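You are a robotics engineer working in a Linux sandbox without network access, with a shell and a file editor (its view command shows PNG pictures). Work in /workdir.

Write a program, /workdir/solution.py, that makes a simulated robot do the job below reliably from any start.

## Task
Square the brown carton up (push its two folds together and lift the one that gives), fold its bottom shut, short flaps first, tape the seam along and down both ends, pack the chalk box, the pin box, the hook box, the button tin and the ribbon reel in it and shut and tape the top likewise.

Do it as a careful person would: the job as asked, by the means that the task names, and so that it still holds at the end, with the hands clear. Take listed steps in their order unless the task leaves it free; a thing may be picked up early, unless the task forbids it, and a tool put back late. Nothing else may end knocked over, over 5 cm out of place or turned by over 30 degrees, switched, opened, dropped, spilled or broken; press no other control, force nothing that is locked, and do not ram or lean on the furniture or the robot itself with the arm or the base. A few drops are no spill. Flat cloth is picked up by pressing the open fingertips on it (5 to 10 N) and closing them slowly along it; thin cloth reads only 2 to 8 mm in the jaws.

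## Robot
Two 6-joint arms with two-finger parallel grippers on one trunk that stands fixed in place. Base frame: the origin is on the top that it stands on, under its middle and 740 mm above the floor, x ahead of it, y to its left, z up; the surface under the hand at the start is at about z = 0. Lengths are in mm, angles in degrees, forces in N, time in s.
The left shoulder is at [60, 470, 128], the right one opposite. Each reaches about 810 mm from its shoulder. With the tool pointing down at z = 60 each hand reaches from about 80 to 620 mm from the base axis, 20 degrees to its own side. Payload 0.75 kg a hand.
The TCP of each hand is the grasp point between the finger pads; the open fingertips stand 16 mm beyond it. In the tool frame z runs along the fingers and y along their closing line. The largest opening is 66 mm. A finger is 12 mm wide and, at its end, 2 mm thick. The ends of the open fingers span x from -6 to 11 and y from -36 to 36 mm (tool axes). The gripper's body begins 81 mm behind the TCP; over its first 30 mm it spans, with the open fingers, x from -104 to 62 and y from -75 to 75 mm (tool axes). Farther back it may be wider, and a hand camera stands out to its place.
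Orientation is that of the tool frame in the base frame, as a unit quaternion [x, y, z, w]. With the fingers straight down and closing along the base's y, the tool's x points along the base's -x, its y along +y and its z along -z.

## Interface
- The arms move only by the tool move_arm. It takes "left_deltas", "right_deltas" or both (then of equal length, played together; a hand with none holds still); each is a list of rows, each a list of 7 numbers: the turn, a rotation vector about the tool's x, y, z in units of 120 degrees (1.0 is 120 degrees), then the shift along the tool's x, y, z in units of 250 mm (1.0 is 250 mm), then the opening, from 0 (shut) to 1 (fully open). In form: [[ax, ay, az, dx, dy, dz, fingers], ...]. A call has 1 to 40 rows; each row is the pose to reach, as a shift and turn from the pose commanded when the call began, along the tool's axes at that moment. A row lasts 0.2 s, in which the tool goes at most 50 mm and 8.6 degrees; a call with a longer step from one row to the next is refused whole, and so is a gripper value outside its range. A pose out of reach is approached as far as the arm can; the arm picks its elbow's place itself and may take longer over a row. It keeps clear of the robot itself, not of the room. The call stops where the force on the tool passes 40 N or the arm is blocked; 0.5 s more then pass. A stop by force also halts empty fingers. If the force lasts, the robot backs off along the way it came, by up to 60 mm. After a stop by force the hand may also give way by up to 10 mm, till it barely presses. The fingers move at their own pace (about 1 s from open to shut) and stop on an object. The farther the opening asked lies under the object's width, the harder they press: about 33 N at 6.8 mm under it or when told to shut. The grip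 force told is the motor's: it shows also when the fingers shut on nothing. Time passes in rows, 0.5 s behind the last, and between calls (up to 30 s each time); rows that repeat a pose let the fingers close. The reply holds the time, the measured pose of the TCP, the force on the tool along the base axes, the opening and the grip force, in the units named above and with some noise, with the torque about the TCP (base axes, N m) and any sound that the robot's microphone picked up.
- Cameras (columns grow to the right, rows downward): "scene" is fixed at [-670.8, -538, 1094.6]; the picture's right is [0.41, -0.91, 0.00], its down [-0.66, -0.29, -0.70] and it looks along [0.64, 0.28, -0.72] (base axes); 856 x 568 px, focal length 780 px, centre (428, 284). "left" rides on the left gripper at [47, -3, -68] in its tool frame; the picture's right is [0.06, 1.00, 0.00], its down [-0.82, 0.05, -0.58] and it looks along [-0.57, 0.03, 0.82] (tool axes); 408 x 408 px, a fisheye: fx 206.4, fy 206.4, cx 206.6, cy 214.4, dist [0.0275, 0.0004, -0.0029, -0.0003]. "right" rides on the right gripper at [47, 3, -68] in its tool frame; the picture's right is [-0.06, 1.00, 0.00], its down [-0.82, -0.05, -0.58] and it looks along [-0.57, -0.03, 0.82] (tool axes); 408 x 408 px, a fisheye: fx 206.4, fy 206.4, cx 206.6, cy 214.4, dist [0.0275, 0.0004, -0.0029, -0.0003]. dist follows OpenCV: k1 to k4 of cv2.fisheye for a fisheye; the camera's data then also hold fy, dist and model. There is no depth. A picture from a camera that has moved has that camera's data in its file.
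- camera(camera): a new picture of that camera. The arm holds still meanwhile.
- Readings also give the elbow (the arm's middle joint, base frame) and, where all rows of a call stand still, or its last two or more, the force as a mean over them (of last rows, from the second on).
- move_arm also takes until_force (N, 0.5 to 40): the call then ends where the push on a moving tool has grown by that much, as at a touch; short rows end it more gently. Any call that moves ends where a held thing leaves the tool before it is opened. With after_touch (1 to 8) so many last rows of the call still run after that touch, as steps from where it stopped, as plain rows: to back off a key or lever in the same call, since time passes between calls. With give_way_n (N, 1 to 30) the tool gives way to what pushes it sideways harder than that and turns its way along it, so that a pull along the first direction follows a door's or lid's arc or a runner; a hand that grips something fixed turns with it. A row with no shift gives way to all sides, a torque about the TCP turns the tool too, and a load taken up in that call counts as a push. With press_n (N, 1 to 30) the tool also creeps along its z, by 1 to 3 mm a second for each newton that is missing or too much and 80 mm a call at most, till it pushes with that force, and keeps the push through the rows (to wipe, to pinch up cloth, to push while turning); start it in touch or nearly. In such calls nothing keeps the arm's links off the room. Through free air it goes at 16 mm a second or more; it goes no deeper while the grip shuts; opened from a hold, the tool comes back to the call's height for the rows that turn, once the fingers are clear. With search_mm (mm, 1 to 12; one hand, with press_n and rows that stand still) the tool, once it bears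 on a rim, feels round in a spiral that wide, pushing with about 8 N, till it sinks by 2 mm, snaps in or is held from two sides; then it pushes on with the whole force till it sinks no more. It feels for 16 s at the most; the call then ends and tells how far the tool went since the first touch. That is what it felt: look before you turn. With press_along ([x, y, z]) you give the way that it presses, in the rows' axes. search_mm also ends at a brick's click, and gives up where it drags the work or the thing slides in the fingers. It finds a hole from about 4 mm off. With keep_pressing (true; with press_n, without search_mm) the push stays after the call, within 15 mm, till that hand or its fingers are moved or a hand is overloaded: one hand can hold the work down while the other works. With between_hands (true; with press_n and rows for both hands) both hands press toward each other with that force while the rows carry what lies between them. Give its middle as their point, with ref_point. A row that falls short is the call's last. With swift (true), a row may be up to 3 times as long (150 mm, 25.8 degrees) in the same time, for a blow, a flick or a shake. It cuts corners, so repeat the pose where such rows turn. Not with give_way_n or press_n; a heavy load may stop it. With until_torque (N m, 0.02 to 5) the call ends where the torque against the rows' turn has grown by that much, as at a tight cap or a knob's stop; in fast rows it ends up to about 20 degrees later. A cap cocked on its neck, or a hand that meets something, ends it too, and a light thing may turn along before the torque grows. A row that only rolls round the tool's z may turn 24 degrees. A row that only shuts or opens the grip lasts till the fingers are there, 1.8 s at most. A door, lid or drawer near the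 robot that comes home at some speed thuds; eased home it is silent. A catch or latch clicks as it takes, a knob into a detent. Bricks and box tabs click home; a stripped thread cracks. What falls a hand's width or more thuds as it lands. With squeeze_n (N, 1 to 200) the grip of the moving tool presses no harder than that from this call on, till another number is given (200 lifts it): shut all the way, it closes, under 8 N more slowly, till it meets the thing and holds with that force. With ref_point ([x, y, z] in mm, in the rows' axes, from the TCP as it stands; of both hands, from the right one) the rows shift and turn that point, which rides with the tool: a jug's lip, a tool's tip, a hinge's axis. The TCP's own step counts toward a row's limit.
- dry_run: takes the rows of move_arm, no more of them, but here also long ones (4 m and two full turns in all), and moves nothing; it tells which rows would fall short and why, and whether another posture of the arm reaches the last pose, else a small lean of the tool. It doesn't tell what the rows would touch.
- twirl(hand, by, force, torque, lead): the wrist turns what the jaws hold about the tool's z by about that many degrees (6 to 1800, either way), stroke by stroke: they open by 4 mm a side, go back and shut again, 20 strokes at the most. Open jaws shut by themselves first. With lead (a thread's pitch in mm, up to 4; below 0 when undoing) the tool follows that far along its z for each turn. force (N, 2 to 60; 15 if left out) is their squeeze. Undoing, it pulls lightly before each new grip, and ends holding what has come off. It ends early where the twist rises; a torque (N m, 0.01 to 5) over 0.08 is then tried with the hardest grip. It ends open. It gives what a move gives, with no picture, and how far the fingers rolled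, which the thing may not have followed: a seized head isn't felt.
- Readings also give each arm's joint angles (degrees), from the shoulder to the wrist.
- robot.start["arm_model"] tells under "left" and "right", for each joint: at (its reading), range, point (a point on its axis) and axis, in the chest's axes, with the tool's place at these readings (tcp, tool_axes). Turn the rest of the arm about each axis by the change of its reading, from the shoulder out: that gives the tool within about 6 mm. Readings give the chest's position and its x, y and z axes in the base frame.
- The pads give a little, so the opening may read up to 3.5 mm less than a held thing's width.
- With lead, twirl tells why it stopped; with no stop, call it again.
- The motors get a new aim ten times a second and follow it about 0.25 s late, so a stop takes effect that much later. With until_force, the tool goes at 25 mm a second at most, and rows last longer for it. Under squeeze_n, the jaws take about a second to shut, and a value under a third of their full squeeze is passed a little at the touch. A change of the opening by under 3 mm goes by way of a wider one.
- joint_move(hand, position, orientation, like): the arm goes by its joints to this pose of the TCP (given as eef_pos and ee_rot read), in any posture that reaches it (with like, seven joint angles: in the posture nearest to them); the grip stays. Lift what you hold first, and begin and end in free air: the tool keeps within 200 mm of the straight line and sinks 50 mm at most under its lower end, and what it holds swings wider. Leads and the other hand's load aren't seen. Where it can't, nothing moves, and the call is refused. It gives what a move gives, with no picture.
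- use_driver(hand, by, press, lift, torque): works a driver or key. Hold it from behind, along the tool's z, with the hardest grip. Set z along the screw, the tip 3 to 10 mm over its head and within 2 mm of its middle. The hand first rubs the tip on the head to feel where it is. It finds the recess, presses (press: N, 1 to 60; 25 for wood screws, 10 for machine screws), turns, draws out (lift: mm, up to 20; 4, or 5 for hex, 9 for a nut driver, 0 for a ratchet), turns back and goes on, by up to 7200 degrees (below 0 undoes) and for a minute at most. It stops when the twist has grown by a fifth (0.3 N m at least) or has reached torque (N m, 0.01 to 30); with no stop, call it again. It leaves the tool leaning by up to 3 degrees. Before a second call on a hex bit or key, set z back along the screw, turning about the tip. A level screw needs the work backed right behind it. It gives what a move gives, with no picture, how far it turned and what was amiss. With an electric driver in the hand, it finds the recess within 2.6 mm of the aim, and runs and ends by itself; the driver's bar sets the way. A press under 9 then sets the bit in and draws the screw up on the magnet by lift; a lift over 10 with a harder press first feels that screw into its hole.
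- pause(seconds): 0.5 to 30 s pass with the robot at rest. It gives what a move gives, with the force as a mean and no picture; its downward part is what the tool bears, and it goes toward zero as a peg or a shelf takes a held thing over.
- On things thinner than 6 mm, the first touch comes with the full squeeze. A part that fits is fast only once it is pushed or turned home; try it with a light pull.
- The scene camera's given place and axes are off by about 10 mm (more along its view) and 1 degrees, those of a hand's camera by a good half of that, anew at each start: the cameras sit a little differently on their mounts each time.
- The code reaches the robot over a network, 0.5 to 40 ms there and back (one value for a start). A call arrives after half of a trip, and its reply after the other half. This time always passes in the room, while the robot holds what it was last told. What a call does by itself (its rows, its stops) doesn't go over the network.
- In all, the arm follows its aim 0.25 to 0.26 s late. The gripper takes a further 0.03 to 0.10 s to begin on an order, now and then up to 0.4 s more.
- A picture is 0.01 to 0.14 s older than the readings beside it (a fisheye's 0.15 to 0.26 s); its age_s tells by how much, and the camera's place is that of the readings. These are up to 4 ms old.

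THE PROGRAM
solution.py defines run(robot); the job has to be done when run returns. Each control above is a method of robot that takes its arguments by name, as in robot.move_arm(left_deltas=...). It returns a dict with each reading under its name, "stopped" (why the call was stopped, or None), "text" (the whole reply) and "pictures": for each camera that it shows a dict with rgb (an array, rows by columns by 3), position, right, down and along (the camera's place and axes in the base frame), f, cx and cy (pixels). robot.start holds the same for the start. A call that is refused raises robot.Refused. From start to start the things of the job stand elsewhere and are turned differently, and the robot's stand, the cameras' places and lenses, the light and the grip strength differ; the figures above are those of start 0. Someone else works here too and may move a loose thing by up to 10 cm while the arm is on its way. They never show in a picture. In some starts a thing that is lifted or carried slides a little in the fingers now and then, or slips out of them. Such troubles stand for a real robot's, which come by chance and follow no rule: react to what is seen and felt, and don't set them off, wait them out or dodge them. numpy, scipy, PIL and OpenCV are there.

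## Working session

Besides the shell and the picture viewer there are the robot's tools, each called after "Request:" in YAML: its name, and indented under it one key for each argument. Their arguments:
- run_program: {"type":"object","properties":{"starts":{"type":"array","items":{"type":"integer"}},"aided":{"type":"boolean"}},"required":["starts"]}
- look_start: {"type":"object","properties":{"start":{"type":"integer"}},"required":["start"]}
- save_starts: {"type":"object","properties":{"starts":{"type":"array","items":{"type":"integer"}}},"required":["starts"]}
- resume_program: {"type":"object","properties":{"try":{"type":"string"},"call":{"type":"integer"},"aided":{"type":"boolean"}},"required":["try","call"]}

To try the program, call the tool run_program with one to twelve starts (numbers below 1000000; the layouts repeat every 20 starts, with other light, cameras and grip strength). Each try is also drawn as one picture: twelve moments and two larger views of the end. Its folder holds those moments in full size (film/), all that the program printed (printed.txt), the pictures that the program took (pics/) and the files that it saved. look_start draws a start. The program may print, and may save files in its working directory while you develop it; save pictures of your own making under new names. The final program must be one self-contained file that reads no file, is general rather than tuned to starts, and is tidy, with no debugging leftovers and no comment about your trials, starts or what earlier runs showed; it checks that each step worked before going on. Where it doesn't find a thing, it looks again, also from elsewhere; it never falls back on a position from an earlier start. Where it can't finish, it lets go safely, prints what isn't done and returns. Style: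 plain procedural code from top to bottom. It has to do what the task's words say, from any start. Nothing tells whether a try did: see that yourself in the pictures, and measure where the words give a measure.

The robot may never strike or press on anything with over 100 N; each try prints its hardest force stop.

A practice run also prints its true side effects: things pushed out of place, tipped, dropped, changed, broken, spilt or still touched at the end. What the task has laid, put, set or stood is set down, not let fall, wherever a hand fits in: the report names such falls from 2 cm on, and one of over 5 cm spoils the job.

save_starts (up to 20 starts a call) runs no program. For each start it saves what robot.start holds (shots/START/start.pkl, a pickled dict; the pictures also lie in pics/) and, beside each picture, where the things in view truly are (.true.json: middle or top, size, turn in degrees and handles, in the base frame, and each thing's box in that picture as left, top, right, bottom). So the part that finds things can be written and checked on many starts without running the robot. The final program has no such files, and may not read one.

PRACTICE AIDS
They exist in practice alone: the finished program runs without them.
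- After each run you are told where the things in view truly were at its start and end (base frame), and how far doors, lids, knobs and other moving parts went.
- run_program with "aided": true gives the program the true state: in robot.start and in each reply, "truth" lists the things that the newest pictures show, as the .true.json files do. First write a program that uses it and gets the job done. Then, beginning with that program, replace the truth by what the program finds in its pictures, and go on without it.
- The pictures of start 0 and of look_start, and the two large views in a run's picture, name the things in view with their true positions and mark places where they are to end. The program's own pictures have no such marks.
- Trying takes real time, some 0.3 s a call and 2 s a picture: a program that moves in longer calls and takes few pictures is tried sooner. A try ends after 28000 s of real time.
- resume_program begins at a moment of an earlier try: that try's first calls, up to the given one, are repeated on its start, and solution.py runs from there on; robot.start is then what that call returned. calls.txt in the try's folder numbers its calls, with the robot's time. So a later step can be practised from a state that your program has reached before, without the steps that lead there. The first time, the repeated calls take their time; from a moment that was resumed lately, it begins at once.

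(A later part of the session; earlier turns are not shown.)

```bash
cd /workdir && sed -n 421,1000p src/p3.py
```

```text
        swing(**{hand: at(side, 175, 110, 15)})
        move(**{hand: at(side, *LONG_FLAP_ARC[0])})
        settle(hand)
        move(**{hand: [at(side, *step) for step in LONG_FLAP_ARC]}, mm=8, deg=3, hold=1)
        press_down(hand, 14 if hand == RIGHT else 6)
    wait(5)
    move(left=[at(1, *step) for step in LONG_FLAP_ARC[-2:-6:-1] + [(88, 80, 34)]], mm=15)


def hold_long_flaps(box, middle):
    """The left hand takes over both flaps, one finger on each, at the near end."""
    a, b = box.R[:, 0], box.R[:, 1]
    back, across = b * sin(25) - a * cos(25), a * sin(25) + b * cos(25)

    def at(angle, rise=0):
        tip = (local(box, -61, 75, middle + LONG_CREASE + rise) - across * 26
               + 52 * (Z * cos(angle) - b * sin(angle)) + 8 * (b * cos(angle) + Z * sin(angle)))
        return tips_at(tip, slanted(-back, 30, back))

    rig.opening[LEFT] = 50
    swing(left=at(10, 45))
    move(left=at(25, 20))
    settle(LEFT)
    move(left=[at(45), at(70), at(90), at(90, -20)], mm=8, hold=1)
    away = shifted(rig.aim[RIGHT], Z * 50 - b * 50)
    move(right=[away, shifted(away, Z * 60 - b * 80)])


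def shut_flaps(middle, flaps):
    """Folds those that are still open, the short ones first. Returns the carton, with the left hand holding it shut."""
    box, flaps = see_carton(WORK, middle, flaps)
    if min(flaps[2:]) < 82 and max(flaps[:2]) > -15:
        spread_long_flaps(box, middle, 85)
        box, flaps = see_carton(box, middle, (-33, -33, *flaps[2:]))
    if min(flaps[2:]) < 82:
        fold_short_flaps(box, middle)
        box, flaps = see_carton(box, middle, (*flaps[:2], 92, 92))
    if min(flaps[2:]) < 82:
        raise Trouble('a short flap has sprung back')
    if max(flaps[:2]) < 0:
        box = bring_to_work(box, middle, flaps)
    elif max(apart(box, WORK)[0] / 4, apart(box, WORK)[1]) > 5:
        box = slide_carton(box, middle, [WORK])
    fold_long_flaps(box, middle)
    box, flaps = see_carton(box, middle, (50, 88, 92, 92), [LEFT])
    if flaps[0] < 30 or flaps[1] < 70:
        raise Trouble('a long flap has not gone down')
    hold_long_flaps(box, middle)
    box, flaps = see_carton(box, middle, SHUT, [RIGHT])
    if min(flaps) < 70:
        raise Trouble('a long flap has slipped from the hand')
    return box


# ---------------------------------------------------------------- the tape gun

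def in_reach(hand, poses):
    return 'fall short' not in rig.robot.dry_run(**{hand + '_deltas': rows_for(hand, poses)})['text']


def take_gun(box, middle):
    """Brings it to the carton and returns its pose in the tool's frame. A gun too near the arm's base is first slid outwards."""
    gun = see_gun(placed(50, -680, 0), sure=False)
    for slides_left in (2, 1, 0):
        grasp = gun_grasp(gun)
        swing(right=shifted(grasp, Z * 130))
        if not slides_left or in_reach(RIGHT, [shifted(grasp, Y * 5)]):
            break
        goal = shifted(gun, -Y * 18)
        spot = HUB + Z * 54
        slide(RIGHT, spot, towards_shoulder(RIGHT, gun, spot), [gun, goal], 50, 14)
        gun = see_gun(goal)
    rig.opening[RIGHT] = 58
    move(right=shifted(grasp, Z * 40))
    settle(RIGHT)
    move(right=grasp, hold=1)
    settle(RIGHT)
    take_hold(RIGHT, 'tape gun', 23, 200)
    rig.taken[RIGHT] = rig.gun_home = rig.gun_home or rig.taken[RIGHT]
    nudge(RIGHT, Z * 150, mm=15)
    held = see_grip()
    nudge(RIGHT, Z * 120)
    swing(right=gun_at(box, middle, held, *BESIDE_CARTON))
    return see_grip(held)


def gun_at(box, middle, held, place, lean):
    """The tool pose that puts the roller at a place on the lid, with the gun leaning towards the robot."""
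    a, b = box.R[:, 0], box.R[:, 1]
    roller = Pose(local(box, *place) + Z * (middle + LID), turn(b, -lean) @ np.column_stack([-Z, a, -b]))
    return chained(roller, inverse(Pose(local(held, *ROLLER), held.R)))


# The roller's aim: along the seam, over the lid, and the gun's lean. The aim lies inside the carton, and the arm's give
# turns that into the pressure that makes the tape stick. At the far end the stretched arm sags by about 20 mm.
BESIDE_CARTON = (0, -235, 150), 30
UP_FAR_END = [(134, -28, 12), (105, -26, 6), (86, -21, 5), (86, -9, 7), (88, 3, 11), (92, 15, 20), (98, 27, 28)]
FAR_HALF = [(86, 30, 22), (80, 14, 16), (76, -2, 12), (45, -10, 10), (10, -12, 10)]
NEAR_HALF = [(-40, -15, 20), (-80, -15, 36), (-100, -12, 50), (-112, -6, 57), (-128, 0, 58), (-144, 2, 58), (-140, -20, 58)]
ONTO_NEAR_END = [(-124, -18, 58), (-110, -11, 58), (-98, -4, 58)]


def steady_from_side(box, middle):
    """The left hand leaves the seam to the gun, and presses on the left flap instead."""
    a, b = box.R[:, 0], box.R[:, 1]
    back = b * cos(30) + a * sin(30)
    hold = tips_at(local(box, -20, 58, middle + LID + 3), slanted(-back, 48, back))
    lifted = Pose(pose_of(LEFT).p + Z * 35, rig.aim[LEFT].R)
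    rig.opening[LEFT] = 30
    move(left=[lifted, shifted(lifted, b * 90), shifted(hold, Z * 40), shifted(hold, Z * 15)])
    settle(LEFT)
    move(left=shifted(hold, -Z * 22), mm=8, hold=1)


def tape_seam(box, middle, held):
    """Up the far end, along the seam and down the near end, where setting the gun upright cuts the tape."""
    a, b = box.R[:, 0], box.R[:, 1]
    trim = np.zeros(3)

    def at(along, height, lean):
        return gun_at(box, middle, held, trim + [along, 0, height], lean)

    def roller():
        return (local(chained(pose_of(RIGHT), held), *ROLLER) - local(box, z=middle + LID)) @ box.R

    def roll(*steps):
        for step in steps:
            trim[1] = np.clip(trim[1] - 0.4 * roller()[1], -15, 15)
            move(right=at(*step), mm=6, deg=2.5, hold=1)

    def roll_till(reached, first, change):
        for step in first + np.outer(range(8), change):
            roll(step)
            if reached():
                return step
        raise Trouble('the tape gun does not do its work')

    press_down(LEFT, 16)
    move(right=[at(150, 40, 28), at(156, -5, 22), at(148, -28, 16)], hold=2)
    held = see_grip(held)
    trim[2] = np.clip(-48 - roller()[2], -10, 15)
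    roll(*UP_FAR_END)
    roll_till(lambda: roller()[0] < 108 and roller()[2] > 5, (96, 37, 28), (0, 5, 0))
    trim[2] = 0
    roll(*FAR_HALF)
    steady_from_side(box, middle)
    held = see_grip(held)
    roll(*NEAR_HALF)
    held = see_grip(held)
    trim[2] = np.clip(-22 - roller()[2], -15, 15) * 0.8
    roll(*ONTO_NEAR_END)
    low = roll_till(lambda: roller()[2] < -46, (-88, 0, 58), (0, -8, 0))
    rig.heard.clear()
    roll_till(lambda: 'snap' in rig.heard, low + (0, 3, -4), (0, 0, -4))
    nudge(RIGHT, -a * 55 - b * 15, mm=10)
    nudge(RIGHT, Z * 90 - b * 70, mm=15)
    lifted = shifted(rig.aim[LEFT], Z * 50)
    move(left=[lifted, shifted(lifted, Z * 50 + X * 80 + Y * 40)])
    swing(right=gun_at(box, middle, held, *BESIDE_CARTON))


def shut_and_tape(middle, flaps):
    box = retried(shut_flaps, middle, flaps)
    tape_seam(box, middle, retried(take_gun, box, middle, hands=[RIGHT]))
    put_back(RIGHT)
    box, flaps = see_carton(box, middle, SHUT)
    if min(flaps) < 70:
        raise Trouble('the tape does not hold the flaps')
    end_views(box, middle)
    return box


# ---------------------------------------------------------------- turning over and sliding

def turn_over(box):
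    """Pinches the long walls between one left and two right fingertips and rolls the carton about that line."""
    def both(angle, height, share, gap):
        place = between(box, shifted(WORK, -12 * X), share)
        a, b = place.R[:, 0], place.R[:, 1]
        centre = local(place, 0, -22 * sin(angle), height)
        pivot = pointing(-b - Z * tan(35) - a * tan(25), -Z) @ turn(Z, 240)
        up, pitch = turn(b, -angle) @ (Z * cos(15) - a * sin(15)), 32 * cos(angle)
        roller = pointing(b * cos(pitch) - up * sin(pitch), up)
        return tips_at(centre + b * (82 + gap), pivot), tips_at(centre - b * (82 + gap), roller)

    def go(*stages, **options):
        left, right = zip(*[both(*stage) for stage in stages])
        move(left=list(left), right=list(right), **options)

    rig.opening.update(left=0, right=FULL_OPENING)
    swing(*[shifted(pose, Z * 60) for pose in both(0, 130, 0, 22)])
    go((0, 100, 0, 25), (0, 100, 0, 15))
    settle(LEFT, RIGHT)
    go((0, 100, 0, -8), mm=5, hold=1)
    go(*[(angle, height, share, -8) for angle, height, share in (
        (0, 135, 0), (15, 165, 0.2), (45, 180, 0.4), (90, 190, 0.6), (135, 190, 0.8), (165, 135, 1), (180, 98, 1))], mm=15, deg=6)
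    go((180, 68, 1, -8), mm=6, hold=1)
    go((180, 72, 1, 20), mm=8)
    go((180, 190, 1, 30))


def turn_upright(box):
    for _ in range(3):
        tried(turn_over, box)
        if tried(see_carton, WORK, UPRIGHT, UP):
            return
        box, _ = see_carton(WORK, BOTTOM_UP, SHUT)
    raise Trouble('the carton does not turn over')


OFF_BOARD_PLACE = [placed(180, -25, 15), placed(177, -35, -15), placed(155, -140, -15), placed(165, -255, -5)]


def slide_carton(box, middle, way):
    """Slides it between both hands, which bear on its long walls."""
    def both(place, gap, rise=7):
        b, height = place.R[:, 1], middle + rise
        return (tips_at(local(place, 0, HALF_WIDTH + 5 + gap, height), slanted(-b, np.interp(place.p[1], [-140, -35], [62, 25]), b)),
                tips_at(local(place, 0, -HALF_WIDTH - 7 - gap, height), slanted(b, 15, -b)))

    def go(*stages, **options):
        left, right = zip(*[both(*stage) for stage in stages])
        move(left=list(left), right=list(right), **options)

    rig.opening.update(left=FULL_OPENING, right=FULL_OPENING)
    swing(*both(box, 15, 82))
    go((box, 15))
    settle(LEFT, RIGHT)
    go((box, -4), mm=5)
    go(*[(place, -4) for place in way], mm=12, deg=3, hold=1)
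    go((way[-1], 6, 12), (way[-1], 6, 112), mm=15)
    return way[-1]


# ---------------------------------------------------------------- packing

OUT_OF_THE_WAY = Pose(np.array([230., -400., 280.]), DOWN)  # for the right hand


def grasp_room(name, grasp, items, box):
    """The least clearance of a grasp: from the arm's limits and base, the other items and the carton's flaps."""
    half = ITEMS[name].width / 2 + 18
    fingers = grasp.p + np.array([[x, y, 0] for x in (-10, 10) for y in (-half, half)]) @ grasp.R.T
    room = [2 * joint_room(LEFT, shifted(grasp, Z * rise)) for rise in (0, 45)]
    room += [base_room(LEFT, grasp) + 12, flap_room(grasp, box) + 4]
    room += [gap_to(other, item, fingers).min() + 8 for other, item in items.items() if other != name]
    return min(room)


def item_grasp(item, bracket_side, lean):
    out = turn(Z, bracket_side)[:, 0]
    return Pose(item.p + Z * 24 - out * 8 * sin(lean), slanted(out, lean, -out))


def best_grasp(name, items, box):
    """Returns the clearance, the compass direction of the hand's bracket and the lean."""
    item = items[name]
    sides = range(0, 360, 20) if ITEMS[name].round else (yaw_of(item), yaw_of(item) + 180)
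    return max((min(grasp_room(name, item_grasp(item, side, lean), items, box), 22 - abs(lean - 22) / 10), side, lean)
               for side in sides for lean in (16, 22, 28))


def pick(name, item, side, lean):
    size = ITEMS[name]
    rig.opening[LEFT] = min(FULL_OPENING, size.width + 18)
    grasp = item_grasp(item, side, lean)
    swing(left=Pose(np.array([245., 185., 200.]), grasp.R))
    move(left=shifted(grasp, Z * 45), hold=1)
    settle(LEFT)
    seen = fit_item([look(LEFT)], name, item, 20).pose
    if not size.round:
        side += wrapped(yaw_of(seen) - yaw_of(item), 180)
    grasp = item_grasp(seen, side, lean)
    move(left=shifted(grasp, Z * 30), hold=1)
    settle(LEFT)
    touch(LEFT, -Z, 50)
    rig.aim[LEFT] = Pose(pose_of(LEFT).p, grasp.R)
    nudge(LEFT, Z * 3)
    height = pose_of(LEFT).p[2] - item.p[2]
    take_hold(LEFT, name, size.width, 20)
    nudge(LEFT, Z * 45, mm=15)
    move(left=Pose(np.array([245., 185., 205.]), grasp.R))
    return height


def place(name, box, floor, hang, lean):
    """Boxes are stacked right of the middle and round things left of it, clear of where the short flaps swing."""
    size = ITEMS[name]
    across = 33 if size.round else -31
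    side = yaw_of(box) + (90 - 25 if size.round else -90)
    out = turn(Z, side)[:, 0]
    goal = Pose(local(box, 0, across, floor + hang) - out * 8 * sin(lean), slanted(out, lean, -out))
    above = Pose(local(box, 0, across * 0.6, 205), slanted(out, 5, -out))
    swing(left=above)
    move(left=Pose(local(box, 0, across * 0.7, 130), slanted(out, 10, -out)), hold=1)
    settle(LEFT)
    move(left=shifted(goal, Z * 22), mm=12, hold=1)
    settle(LEFT)
    touch(LEFT, -Z, 22 + floor + 10)
    rig.aim[LEFT] = Pose(pose_of(LEFT).p, goal.R)
    nudge(LEFT, Z)
    set_jaws(LEFT, min(FULL_OPENING, size.width + 14))
    del rig.taken[LEFT]
    move(left=[shifted(rig.aim[LEFT], Z * 50 - out * 8), above], mm=20)


def pack_item(name, others, bench):
    """The bench remembers the board, the carton, how high each stack in it is, and what has been picked up."""
    size, box = ITEMS[name], bench.box
    taken = outline(box, -HALF_LENGTH, HALF_LENGTH, HALF_WIDTH + 10)

    def worth(place, items):
        room = min(25, board_room(place, items, taken))
        return room if room < 3 else min(room + 10, best_grasp(name, items, box)[0])

    if name in bench.picked and lies_in(box, name):
        return
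    bench.board, items = slide_board(*see_goods(bench.board, [name] + others), worth, 8, STATIONS, box)
    items[name] = see_item(name, items[name], bench.board)
    _, side, lean = best_grasp(name, items, box)
    hang = pick(name, items[name], side, lean)
    bench.picked.add(name)
    bench.box, _ = see_carton(box, UPRIGHT, (-50, -50, -5, -5), [RIGHT])
    swing(right=OUT_OF_THE_WAY)
    place(name, bench.box, bench.floors[size.round], hang, lean)
    if not lies_in(bench.box, name):
        raise Trouble(f'the {name} is not in the carton')
    bench.floors[size.round] += size.height


def open_wide():
    """Spreads the upright carton's long flaps till the hand fits between them."""
    box, flaps = see_carton(WORK, UPRIGHT, UP)
    if max(flaps[:2]) > -38:
        spread_long_flaps(box, UPRIGHT, 110)
        box, flaps = see_carton(box, UPRIGHT, (-50, -50, 0, 0))
    if max(flaps[:2]) > -38:
        raise Trouble('a long flap is in the way')
    return box


def pack(board):
    """Returns where the board then lies."""
    bench = SimpleNamespace(box=retried(open_wide), board=board, floors={True: 6., False: 6.}, picked=set())
    swing(right=OUT_OF_THE_WAY)
    for count, name in enumerate(ITEMS):
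        retried(pack_item, name, list(ITEMS)[count + 1:], bench)
    return bench.board


# ---------------------------------------------------------------- the job

def do_job(undone):
    calibrate()
    home, items = see_goods(placed(240, 100, 0), ITEMS, sure=False)
    board = clear_board(home, items)
    stand_up(*square_up())
    undone.pop(0)
    box = retried(shut_and_tape, BOTTOM_UP, UP)
    undone.pop(0)
    turn_upright(box)
    board = pack(board)
    undone.pop(0)
    box = retried(shut_and_tape, UPRIGHT, (-50, -50, 0, 0))
    undone.pop(0)
    slide_carton(box, UPRIGHT, OFF_BOARD_PLACE)
    return_board(home, board)
    undone.pop(0)


def run(robot):
    connect(robot)
    undone = ['squaring the carton up', 'shutting and taping its bottom', 'packing it', 'shutting and taping its top',
              'sliding the board back to its place']
    try:
        do_job(undone)
    except (Trouble, robot.Refused) as trouble:
        print(f'Stopped: {trouble}. Not done: {", ".join(undone)}.')
        tried(withdraw, hands=[])
```

```bash
cd /workdir && cat dev/mk.sh dev/w.py dev/gun.py dev/gun2.py dev/ev.py dev/l.sh
```

```text
#!/bin/bash
# usage: dev/mk.sh [trial file]
cd /workdir; cat src/p1.py src/p2.py src/p3.py dev/w.py $1 > solution.py; python3 -m py_compile solution.py && echo built

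# ================================================================ DEV WRAPPER
import pickle, traceback
DEV = SimpleNamespace(label=[], calls=[], pics=[], truth={}, seen={}, n=0, log=open('log.txt', 'w'), scene=1, fits=[], fix=0)
_STD=('time_s','left_eef','left_ee_','left_con','left_ft','left_wid','left_grip','left_joint','left_elb','right_eef','right_ee_','right_con','right_ft','right_wid','right_grip','right_joint','right_elb','chest','left_mean','right_mean','stops so far','stopped in','left joints','right joints')
MP={'brown carton':('centre',(0,0,-77)),'brown carton back wall':('centre',(0,0,77)),'brown carton left wall':('centre',(-112,0,0)),'brown carton right wall':('centre',(112,0,0))}
for _e,_s in (('top',1),('bottom',-1)):
    for _n,_p in (('front',(0,45.5,-77)),('back',(0,45.5,77)),('left',(-112,41.5,0)),('right',(112,41.5,0))): MP[f'brown carton {_n} {_e} flap']=('pivot',(_p[0],_p[1]*_s,_p[2]))
def _I(v): return ','.join(str(int(round(x))) for x in v)
def cpose(T):
    A=[];B=[]
    for n,(k,p) in MP.items():
        if n in T and k in T[n]: A.append(p); B.append(T[n][k])
    A=np.array(A,float);B=np.array(B,float); R=Rotation.align_vectors(B-B.mean(0),A-A.mean(0))[0].as_matrix()
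    return B.mean(0)-R@A.mean(0),R
def cstate(T):
    s=' '.join(f"{n[13]}{n.split()[-2][0].upper() if 'flap' in n else 'W'}={t['now']:.0f}" for n,t in sorted(T.items()) if 'now' in t and n[13:] not in('back wall','right wall') and abs(t['now'])>3 or n=='brown carton left wall')
    w=T.get('brown carton left wall',{}).get('now',0)
    try:
        if abs(w-90)<12:
            c,R=cpose(T); s=f"c {_I(c)} yaw {wrapped(heading(R[:,0]),180):.0f} v {_I(R[:,1]*100)} "+s
        elif 'brown carton inside' in T:
            t=T['brown carton inside']; s=f"in {_I(t['top'])} yaw {t['yaw']} "+s
    except Exception: pass
    return s
def say(*a):
    s=' '.join(str(x) for x in a); DEV.log.write('>> '+s+'\n')
import builtins
def print(*a): say('PRINT',DEV.n,*a); DEV.log.flush()
class Spy:
    def __init__(s, robot): s.r=robot; s.start=robot.start; s.Refused=robot.Refused
    def __getattr__(s, name):
        fn=getattr(s.r,name)
        def w(**k):
            r=fn(**k); DEV.n+=1; T={t['name']:t for t in r.get('truth',[])}; lab='/'.join(DEV.label)
            if name=='dry_run': DEV.log.write(f"{DEV.n} {lab} dry {r['text'][:200]}\n"); return r
            DEV.truth=T
            if name=='camera':
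                DEV.seen.update(T); DEV.pics.append(dict(n=DEV.n,label=lab,cam=k['camera'],pic=r['pictures'][k['camera']],truth=T,read={a:b for a,b in rig.reading.items() if a not in('pictures','truth','text')}))
                DEV.log.write(f"{DEV.n} {lab} cam {k['camera']} {cstate(T)}\n")
                return r
            e=' // '.join(l for l in r['text'].split('\n') if not l.startswith(_STD))
            hs=''
            for h in (LEFT,RIGHT):
                if h+'_deltas' in k or name=='pause':
                    p=bent(h,Pose(np.array(r[h+'_eef_pos']),Rotation.from_quat(r[h+'_ee_rot']).as_matrix()),rig.error[h][:6]).p; hs+=f" {h[0]} {_I(p)} e {_I(p-rig.aim[h].p)} F {_I(r[h+'_contact_force'])} w{r[h+'_width']:.0f} |"
            if 'slide_board' in lab and 'trimmings board' in T: hs+=f" B {_I(T['trimmings board']['centre'][:2])} {T['trimmings board']['yaw']:.0f}"
            DEV.log.write(f"{DEV.n} {DEV.label[-1] if DEV.label else ''} t{r['time_s']:.0f}{hs} {cstate(T)} {'STOP '+r['stopped'][:60] if r['stopped'] else ''} {e[:160]}\n"); DEV.log.flush()
            if (r['stopped'] and 'until_force' not in k) or 'reach' in e or 'leant' in e or 'thud' in e: say(f'!{DEV.n}',lab,r['stopped'],e[:250])
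            DEV.calls.append(dict(n=DEV.n,label=lab,aim={h:tuple(v) for h,v in rig.aim.items()},opening=dict(rig.opening),taken={h:tuple(v) for h,v in rig.taken.items()},home=rig.gun_home and tuple(rig.gun_home),read={a:b for a,b in r.items() if a!='pictures'}))
            return r
        return w
def scene(tag=''):
    """a scene picture, which also makes the truth list full"""
    if DEV.scene: DEV.label.append('scene'+tag); rig.robot.camera(camera='scene'); DEV.label.pop()
def tsleeve(T):
    N=lambda n:T.get('brown carton '+n)
    w=N('left wall')['now'] if N('left wall') else 180-N('back wall')['now'] if N('back wall') else N('right wall')['now']
    if N('inside'): t=N('inside'); P=placed(*t['top'][:2],t['yaw']); return shifted(P,P.R[:,1]*40),w
    t=N('back wall'); P=placed(*t['centre'][:2],heading(t['axis'])+90)
    if P.R[1,0]>0: P=placed(*P.p[:2],yaw_of(P)+180)
    return shifted(P,-P.R[:,0]*150*cos(w)),w
def tcarton(T):
    c,R=cpose(T); P=alike(placed(c[0],c[1],heading(R[:,0])),WORK); end='bottom' if c[2]>90 else 'top'
    ang={}
    for n in('front','back','left','right'):
        t=T.get(f'brown carton {n} {end} flap'); loc=P.R.T@R@np.array(MP[f'brown carton {n} top flap'][1])*[1,1,0]
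        key=('left' if loc[1]>0 else 'right') if n in('front','back') else ('far' if loc[0]>0 else 'near')
        ang[key]=t['now'] if t else np.nan
    return P,np.array([ang[k] for k in('left','right','far','near')])
def tthing(T,name):
    if name=='board': t=T['trimmings board']; return placed(*t['centre'][:2],t['yaw'])
    if name=='tape gun': t=T['red tape gun']; return placed(*t['handles'][0][:2],t['yaw'])
    t=T[name]; return shifted(placed(*t['centre'][:2],t['yaw']),Z*round(t['foot_top_z'][0]/12)*12)
def gun_now(T,b):
    t=T['red tape gun']; H=np.array(t['handles'][0]); e=unit(np.array(t['centre'])-H); y=unit(np.cross(-b,e)); k=np.arctan2(17,94)
    Xg=e*np.cos(k)-y*np.sin(k); Yg=e*np.sin(k)+y*np.cos(k); return H+236*Xg-34*Yg,Xg
#ENDHELP
def seen_now(n):
    T=dict(DEV.truth)
    for e in DEV.pics[-n:]: T.update(e['truth'])
    return T
def note(*a): DEV.log.write('>> '+' '.join(str(x) for x in a)+'\n')
def _err(P,Q,rnd=False): return np.r_[(P.p-Q.p)[:2],0 if rnd else wrapped(yaw_of(P)-yaw_of(Q),180)]
_see=see
def see(name,take,fit,near,sure=True):
    n0=len(DEV.pics); DEV.fits.append(dict(name=name,n0=n0,near=tuple(near),sure=sure,label='/'.join(DEV.label)))
    try: f,views=_see(name,take,fit,near,sure)
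    except Trouble:
        if not DEV.fix or not rig.robot.start.get('truth'): raise
        say('  NOT SEEN',name); f,views=Fit(Pose(near.p+X*999,near.R),np.zeros(5),0),take(near,0)
    DEV.fits[-1].update(n1=len(DEV.pics),nv=len(views),fit=(tuple(f.pose),f.values,f.match))
    try:
        T=seen_now(len(views)); tv=[]
        if name!='carton': P=tthing(T,name)
        elif 'see_sleeve' in DEV.label: P,w=tsleeve(T); tv=[w]
        else: P,ang=tcarton(T); tv=np.r_[T.get('brown carton left wall',{'now':90})['now']-90,ang]
        e=_err(f.pose,P,name in ITEMS and ITEMS[name].round); bad=np.linalg.norm(e[:2])>(18 if name=='tape gun' else 11) or abs(e[2])>5
        (say if bad else note)(f"  {DEV.n} see {name} err {_I(e)} m{f.match:.2f} pics {len(DEV.pics)-n0} val {_I(f.values)} true {' '.join(f'{x:.0f}' for x in tv)}"+' BAD'*int(bad))
        if bad and DEV.fix: f=Fit(P if name=='tape gun' or 'see_sleeve' in DEV.label else alike(P,near),np.nan_to_num(tv),1)
    except Exception as x: note('  no truth',name,f'm{f.match:.2f}',repr(x))
    return f,views
_fit_item=fit_item
def fit_item(views,name,near,reach):
    f=_fit_item(views,name,near,reach)
    try:
        P=tthing(seen_now(len(views)),name); e=_err(f.pose,P,ITEMS[name].round); bad=(np.linalg.norm(e[:2])>9 or abs(e[2])>6)
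        (say if bad and f.match>0.5 else note)(f"  {DEV.n} item {name} err {_I(e)} m{f.match:.2f}"+' BAD'*int(bad))
    except Exception: pass
    return f
_fit_grip=fit_grip
def fit_grip(view,tool):
    f=_fit_grip(view,tool)
    try:
        G=chained(tool,f.pose); t=seen_now(1)['red tape gun']
        note(f'  {DEV.n} grip m{f.match:.2f} val',_I(f.values),'roller',_I(local(f.pose,*ROLLER)),'err',_I(local(G,94,17,29)-t['centre']),'roller err',_I(local(G,*ROLLER)-gun_now(seen_now(1),-G.R[:,2])[0]))
    except Exception as x: note('no grip truth',repr(x))
    return f
_see_carton=see_carton
def see_carton(*a):
    r=_see_carton(*a); note('  flaps',_I(r[1])); return r
_calibrate=calibrate
def calibrate():
    _calibrate(); note('cal',*[np.round(e,1).tolist() for e in rig.error.values()]); save_rig()
def save_rig(): pickle.dump(({h:tuple(m) for h,m in rig.mount.items()},rig.error),open('rig.pkl','wb'))
def resume(run,n):
    """state of the program after call n of an earlier run"""
    m,rig.error=pickle.load(open(f'/workdir/runs/{run}/rig.pkl','rb')); rig.mount={h:Pose(*v) for h,v in m.items()}; save_rig()
    c=[c for c in pickle.load(open(f'/workdir/runs/{run}/calls.pkl','rb')) if c['n']<=n][-1]
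    rig.aim={h:Pose(*v) for h,v in c['aim'].items()}; rig.opening=c['opening']; DEV.n=n; rig.taken={h:Pose(*v) for h,v in c.get('taken',{}).items()}; rig.gun_home=c.get('home') and Pose(*c['home'])
_lies_in=lies_in
def lies_in(box,name):
    r=_lies_in(box,name); t=seen_now(1).get(name); q=None if t is None else (np.array(t['centre'])-box.p)@box.R
    true=q is not None and abs(q[0])<110 and abs(q[1])<75
    (note if r==true else say)(f'  {DEV.n} lies_in {name} {r} true {true}',None if q is None else _I(q),None if t is None else t.get('yaw'),t and t.get('foot_top_z'))
    return true if DEV.fix and rig.robot.start.get('truth') else r
def _wrap(name,loud):
    fn=globals()[name]
    def w(*a,**k):
        DEV.label.append(name+(':'+a[0].split()[0] if a and isinstance(a[0],str) and a[0] in ITEMS else '')); n0=DEV.n
        try: r=fn(*a,**k)
        finally: lab=DEV.label.pop()
        if loud>1: scene(lab)
        if loud: note(f"{n0+1}-{DEV.n} {lab} t{rig.reading['time_s']:.0f}",cstate(DEV.truth))
        return r
    globals()[name]=w
for _n in 'calibrate drag slide see_goods see_sleeve see_carton see_gun see_grip see_item squeeze_folds lift_fold bring_sleeve slide_board take_gun put_back pick end_views withdraw lies_in'.split():
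    if _n in globals(): _wrap(_n,0)
for _n in 'open_sleeve overbend push_past_pole stand_on_top fold_short_flaps spread_long_flaps bring_to_work fold_long_flaps hold_long_flaps tape_seam turn_over slide_carton place'.split():
    if _n in globals(): _wrap(_n,2)
_run=run
def run(robot):
    try:
        if 'trial' in globals():
            spy=Spy(robot); spy.start=dict(robot.start); spy.start['pictures']={**{h:dict(right=X,down=Y,along=Z,position=Z) for h in SHOULDER},**robot.start.get('pictures',{})}
            connect(spy); DEV.truth={t['name']:t for t in robot.start.get('truth',[])}; trial()
        else: _run(Spy(robot))
    except BaseException: say('CRASH',traceback.format_exc()[-900:])
    finally:
        pickle.dump(DEV.pics,open('pics.pkl','wb')); pickle.dump(DEV.fits,open('fits.pkl','wb')); pickle.dump(DEV.calls,open('calls.pkl','wb')); DEV.log.close()
import sys; sys.path.insert(0,'/workdir/dev')
from v import *
run=sys.argv[1]; load(run); C=pickle.load(open(f'/workdir/runs/{run}/calls.pkl','rb'))
for c in C:
    if not int(sys.argv[2])<=c['n']<=int(sys.argv[3]): continue
    T={t['name']:t for t in c['read'].get('truth',[])}
    if 'red tape gun' not in T: continue
    P,_=tcarton(T); m=cpose(T)[0][2]; a,b=P.R[:,0],P.R[:,1]; p,Xg=gun_now(T,b); rig.reading=c['read']
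    q=P.R.T@(p-P.p)-Z*(m+LID); ty=pose_of(RIGHT).R[:,1]
    print(c['n'],'roller',I(q),'lean',I([np.degrees(np.arcsin(Xg@a)),np.degrees(np.arcsin(Xg@b))]),'hand lean',I([np.degrees(np.arcsin(-ty[2]))]),'w',c['read']['right_width'],'F',I(P.R.T@force_on(RIGHT)),[l for l in c['read']['text'].split('\n') if 'heard' in l])
"""per taping: roller (true along/height, estimated & true lateral), axis skew, sounds"""
import sys,re; sys.path.insert(0,'/workdir/dev')
from v import *
part=sys.argv[2]
for run in runs(sys.argv[1]):
    load(run); C=pickle.load(open(f'/workdir/runs/{run}/calls.pkl','rb')); log=open(f'/workdir/runs/{run}/log.txt').read()
    grips=[(int(m[0]),[float(x) for x in m[1].split(',')],np.array([float(x) for x in m[2].split(',')])) for m in re.findall(r'>> +(\d+) grip m\S+ val (\S+) roller (\S+)',log)]
    out=[]; last=0; allT={}
    for c in C:
        T={t['name']:t for t in c['read'].get('truth',[])}; allT.update(T)
        if 'tape_seam' not in c['label'] or 'red tape gun' not in T: continue
        try: P,_=tcarton(T); m=cpose(T)[0][2]
        except Exception: continue
        a,b=P.R[:,0],P.R[:,1]; p,Xg=gun_now(T,b); rig.reading=c['read']; q=P.R.T@(p-P.p)-Z*(m+LID)
        g=[g for g in grips if g[0]<=c['n']][-1]; tool=pose_of(RIGHT); e=P.R.T@(local(tool,*g[2])-P.p)-Z*(m+LID)
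        gr=gun_grasp(placed(0,0,0)); axis=P.R.T@tool.R@gr.R.T@turn(Y,g[1][0])@Z
        if c['n']>last+30: out.append(f'\n{run[9:]}@{c["n"]}:')
        last=c['n']; snd=''.join(w[0].upper() for w in re.findall(r'rip|snap',' '.join(l for l in c['read']['text'].split('\n') if 'heard' in l)))
        if part=='near' and -131<q[0]<-118 and -64<q[2]<0: out.append(f"z{q[2]:.0f} b{q[1]:.0f}/{e[1]:.0f} k{np.degrees(axis[0]):.0f}{snd}|")
        if part=='far' and q[0]>-112 and abs(q[1])<40 and q[0]<131: out.append(f"{q[0]:.0f},{q[2]:.0f} b{q[1]:.0f}/{e[1]:.0f} k{np.degrees(axis[0 if q[2]<0 else 2]):.0f}{snd}|")
    print(''.join(out),end='')
print()
"""end views and lid views of runs -> /tmp/s.png ; one row per taping"""
import sys; sys.path.insert(0,'/workdir/dev')
from v import *
def flat(e,origin,du,dv,nu,nv,k=1.5):
    view=V(e); G=origin+du*((np.arange(nu*k)/k)-nu/2)[None,:,None]+dv*((np.arange(nv*k)/k)-nv/2)[:,None,None]
    return sample(e['pic']['rgb'][:,:,::-1].copy(),project(view,G),0)
rows=[]
for run in runs(sys.argv[1]):
    E=load(run)
    for i,e in enumerate(E):
        if 'end_views' in e['label'] and e['cam']=='left':
            T=dict(E[i-1]['truth']); T.update(E[i-2]['truth']); T.update(e['truth']); P,_=tcarton(T); m=cpose(T)[0][2]; a,b=P.R[:,0],P.R[:,1]
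            ims=[flat(e,local(P,114,0,m),b,-Z,120,110),flat(E[i-2],local(P,0,0,m+49),-a,b,240,110),flat(E[i-1],local(P,0,0,m+49),-a,b,240,110),flat(E[i+1],local(P,-114,0,m),-b,-Z,120,110)]
            im=np.hstack(ims); cv2.putText(im,run[9:]+(' B' if m>90 else ' T'),(3,160),0,0.5,(255,255,255),1); rows.append(im)
a,b=int(sys.argv[2]),int(sys.argv[3]); print(len(rows)); sheet(rows[a:b],1)
#!/bin/bash
# l.sh run first last [width]
awk -v a=$2 -v b=$3 '($1>=a && $1<=b) || ($1==">>" && p){print} {if($1!=">>")p=($1>=a&&$1<=b)}' runs/$1/log.txt | sed 's/STOP stopped in row.*hand): the force on the tool/STOP/; s/ yaw / y/; s/\.0 / /g' | grep -v ' cam ' | cut -c1-${4:-170}
```

```bash
cd /workdir && cat dev/v.py dev/moved.py; ls; ls runs 2>/dev/null | tail -20; df -h /workdir | tail -1
```

```text
"""offline helpers for perception"""
import sys,pickle,glob,cv2,numpy as np,time,os
sys.path.insert(0,'/workdir/dev')
import chk
g=chk.load('src/p1.py','src/p2.py','src/p3.py'); globals().update(g)
w=open('/workdir/dev/w.py').read(); exec(w[w.index("MP={"):w.index("def cstate")]); exec(w[w.index("def tsleeve"):w.index("#ENDHELP")])
def load(run):
    """pictures of a run; sets rig.mount and rig.error"""
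    E=pickle.load(open(f'/workdir/runs/{run}/pics.pkl','rb')); f=f'/workdir/runs/{run}/rig.pkl'
    if os.path.exists(f):
        m,rig.error=pickle.load(open(f,'rb')); rig.mount={h:Pose(*v) for h,v in m.items()}
    else:
        rig.error={h:np.zeros(12) for h in SHOULDER}; rig.mount={}
        for e in E[:2]:
            h=e['cam']; rig.reading=e['read']; t=pose_of(h); c=camera_pose(e['pic']); rig.mount[h]=Pose(t.R.T@(c.p-t.p),t.R.T@c.R)
    return E
def V(e): return corrected(view_of(e['pic'],e['cam']),rig.error[e['cam']])
def draw(e,view,faces,im=None,col=(0,255,0),k=2):
    if im is None: im=cv2.resize(e['pic']['rgb'][:,:,::-1],None,fx=k,fy=k,interpolation=cv2.INTER_CUBIC)
    if len(faces):
        p,a,vis,sil=rims_from(view.p,faces)
        for u,s in zip(project(view,p[vis]),sil[vis]): cv2.circle(im,tuple(((u+0.5)*k).astype(int)),1,col if s else (255,0,255),-1)
    return im
def sheet(ims,cols,out='/tmp/s.png',crop=None):
    if crop: ims=[i[crop[0]:crop[1],crop[2]:crop[3]] for i in ims]
    ims=ims+[ims[0]*0]*(-len(ims)%cols); cv2.imwrite(out,np.vstack([np.hstack(ims[i:i+cols]) for i in range(0,len(ims),cols)]))
def I(v): return ' '.join(f'{x:5.1f}' for x in v)
def runs(pat): return sorted(f.split('/')[-2] for f in glob.glob(f'/workdir/runs/{pat}/pics.pkl'))
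"""when bystanders (leaflet, clothes...) moved"""
import sys,glob,pickle,numpy as np
for d in sorted(glob.glob('/workdir/runs/'+sys.argv[1]+'*/calls.pkl')):
    C=pickle.load(open(d,'rb')); P=pickle.load(open(d.replace('calls','pics'),'rb'))
    ev=sorted([(c['n'],c['label'],c['read'].get('truth',[])) for c in C]+[(p['n'],p['label'],list(p['truth'].values())) for p in P],key=lambda e:e[0])
    last={}; out=[]
    for n,lab,T in ev:
        for t in T:
            k=t['name']
            if k.startswith('brown') or k in('red tape gun','trimmings board','chalk box','pin box','hook box','button tin','ribbon reel'): continue
            p=np.array(t.get('centre') or t.get('top'))
            if k in last and np.linalg.norm(p-last[k][0])>3: out.append(f"{k} {last[k][1]}->{n} {lab} {np.round(p-last[k][0])} yaw {t.get('yaw')}")
            last[k]=(p,n,lab)
    print(d.split('/')[3],out[:8])
__pycache__
dev
pics
runs
shots
solution.py
src
start0
066_start109
066_start111
066_start113
066_start114
066_start115
066_start116
066_start118
066_start119
067_start101
067_start103
067_start104
067_start105
067_start106
067_start107
067_start108
067_start110
067_start112
067_start115
067_start117
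067_start119
/dev/vda        252G  5.4G   76G   7% /
```

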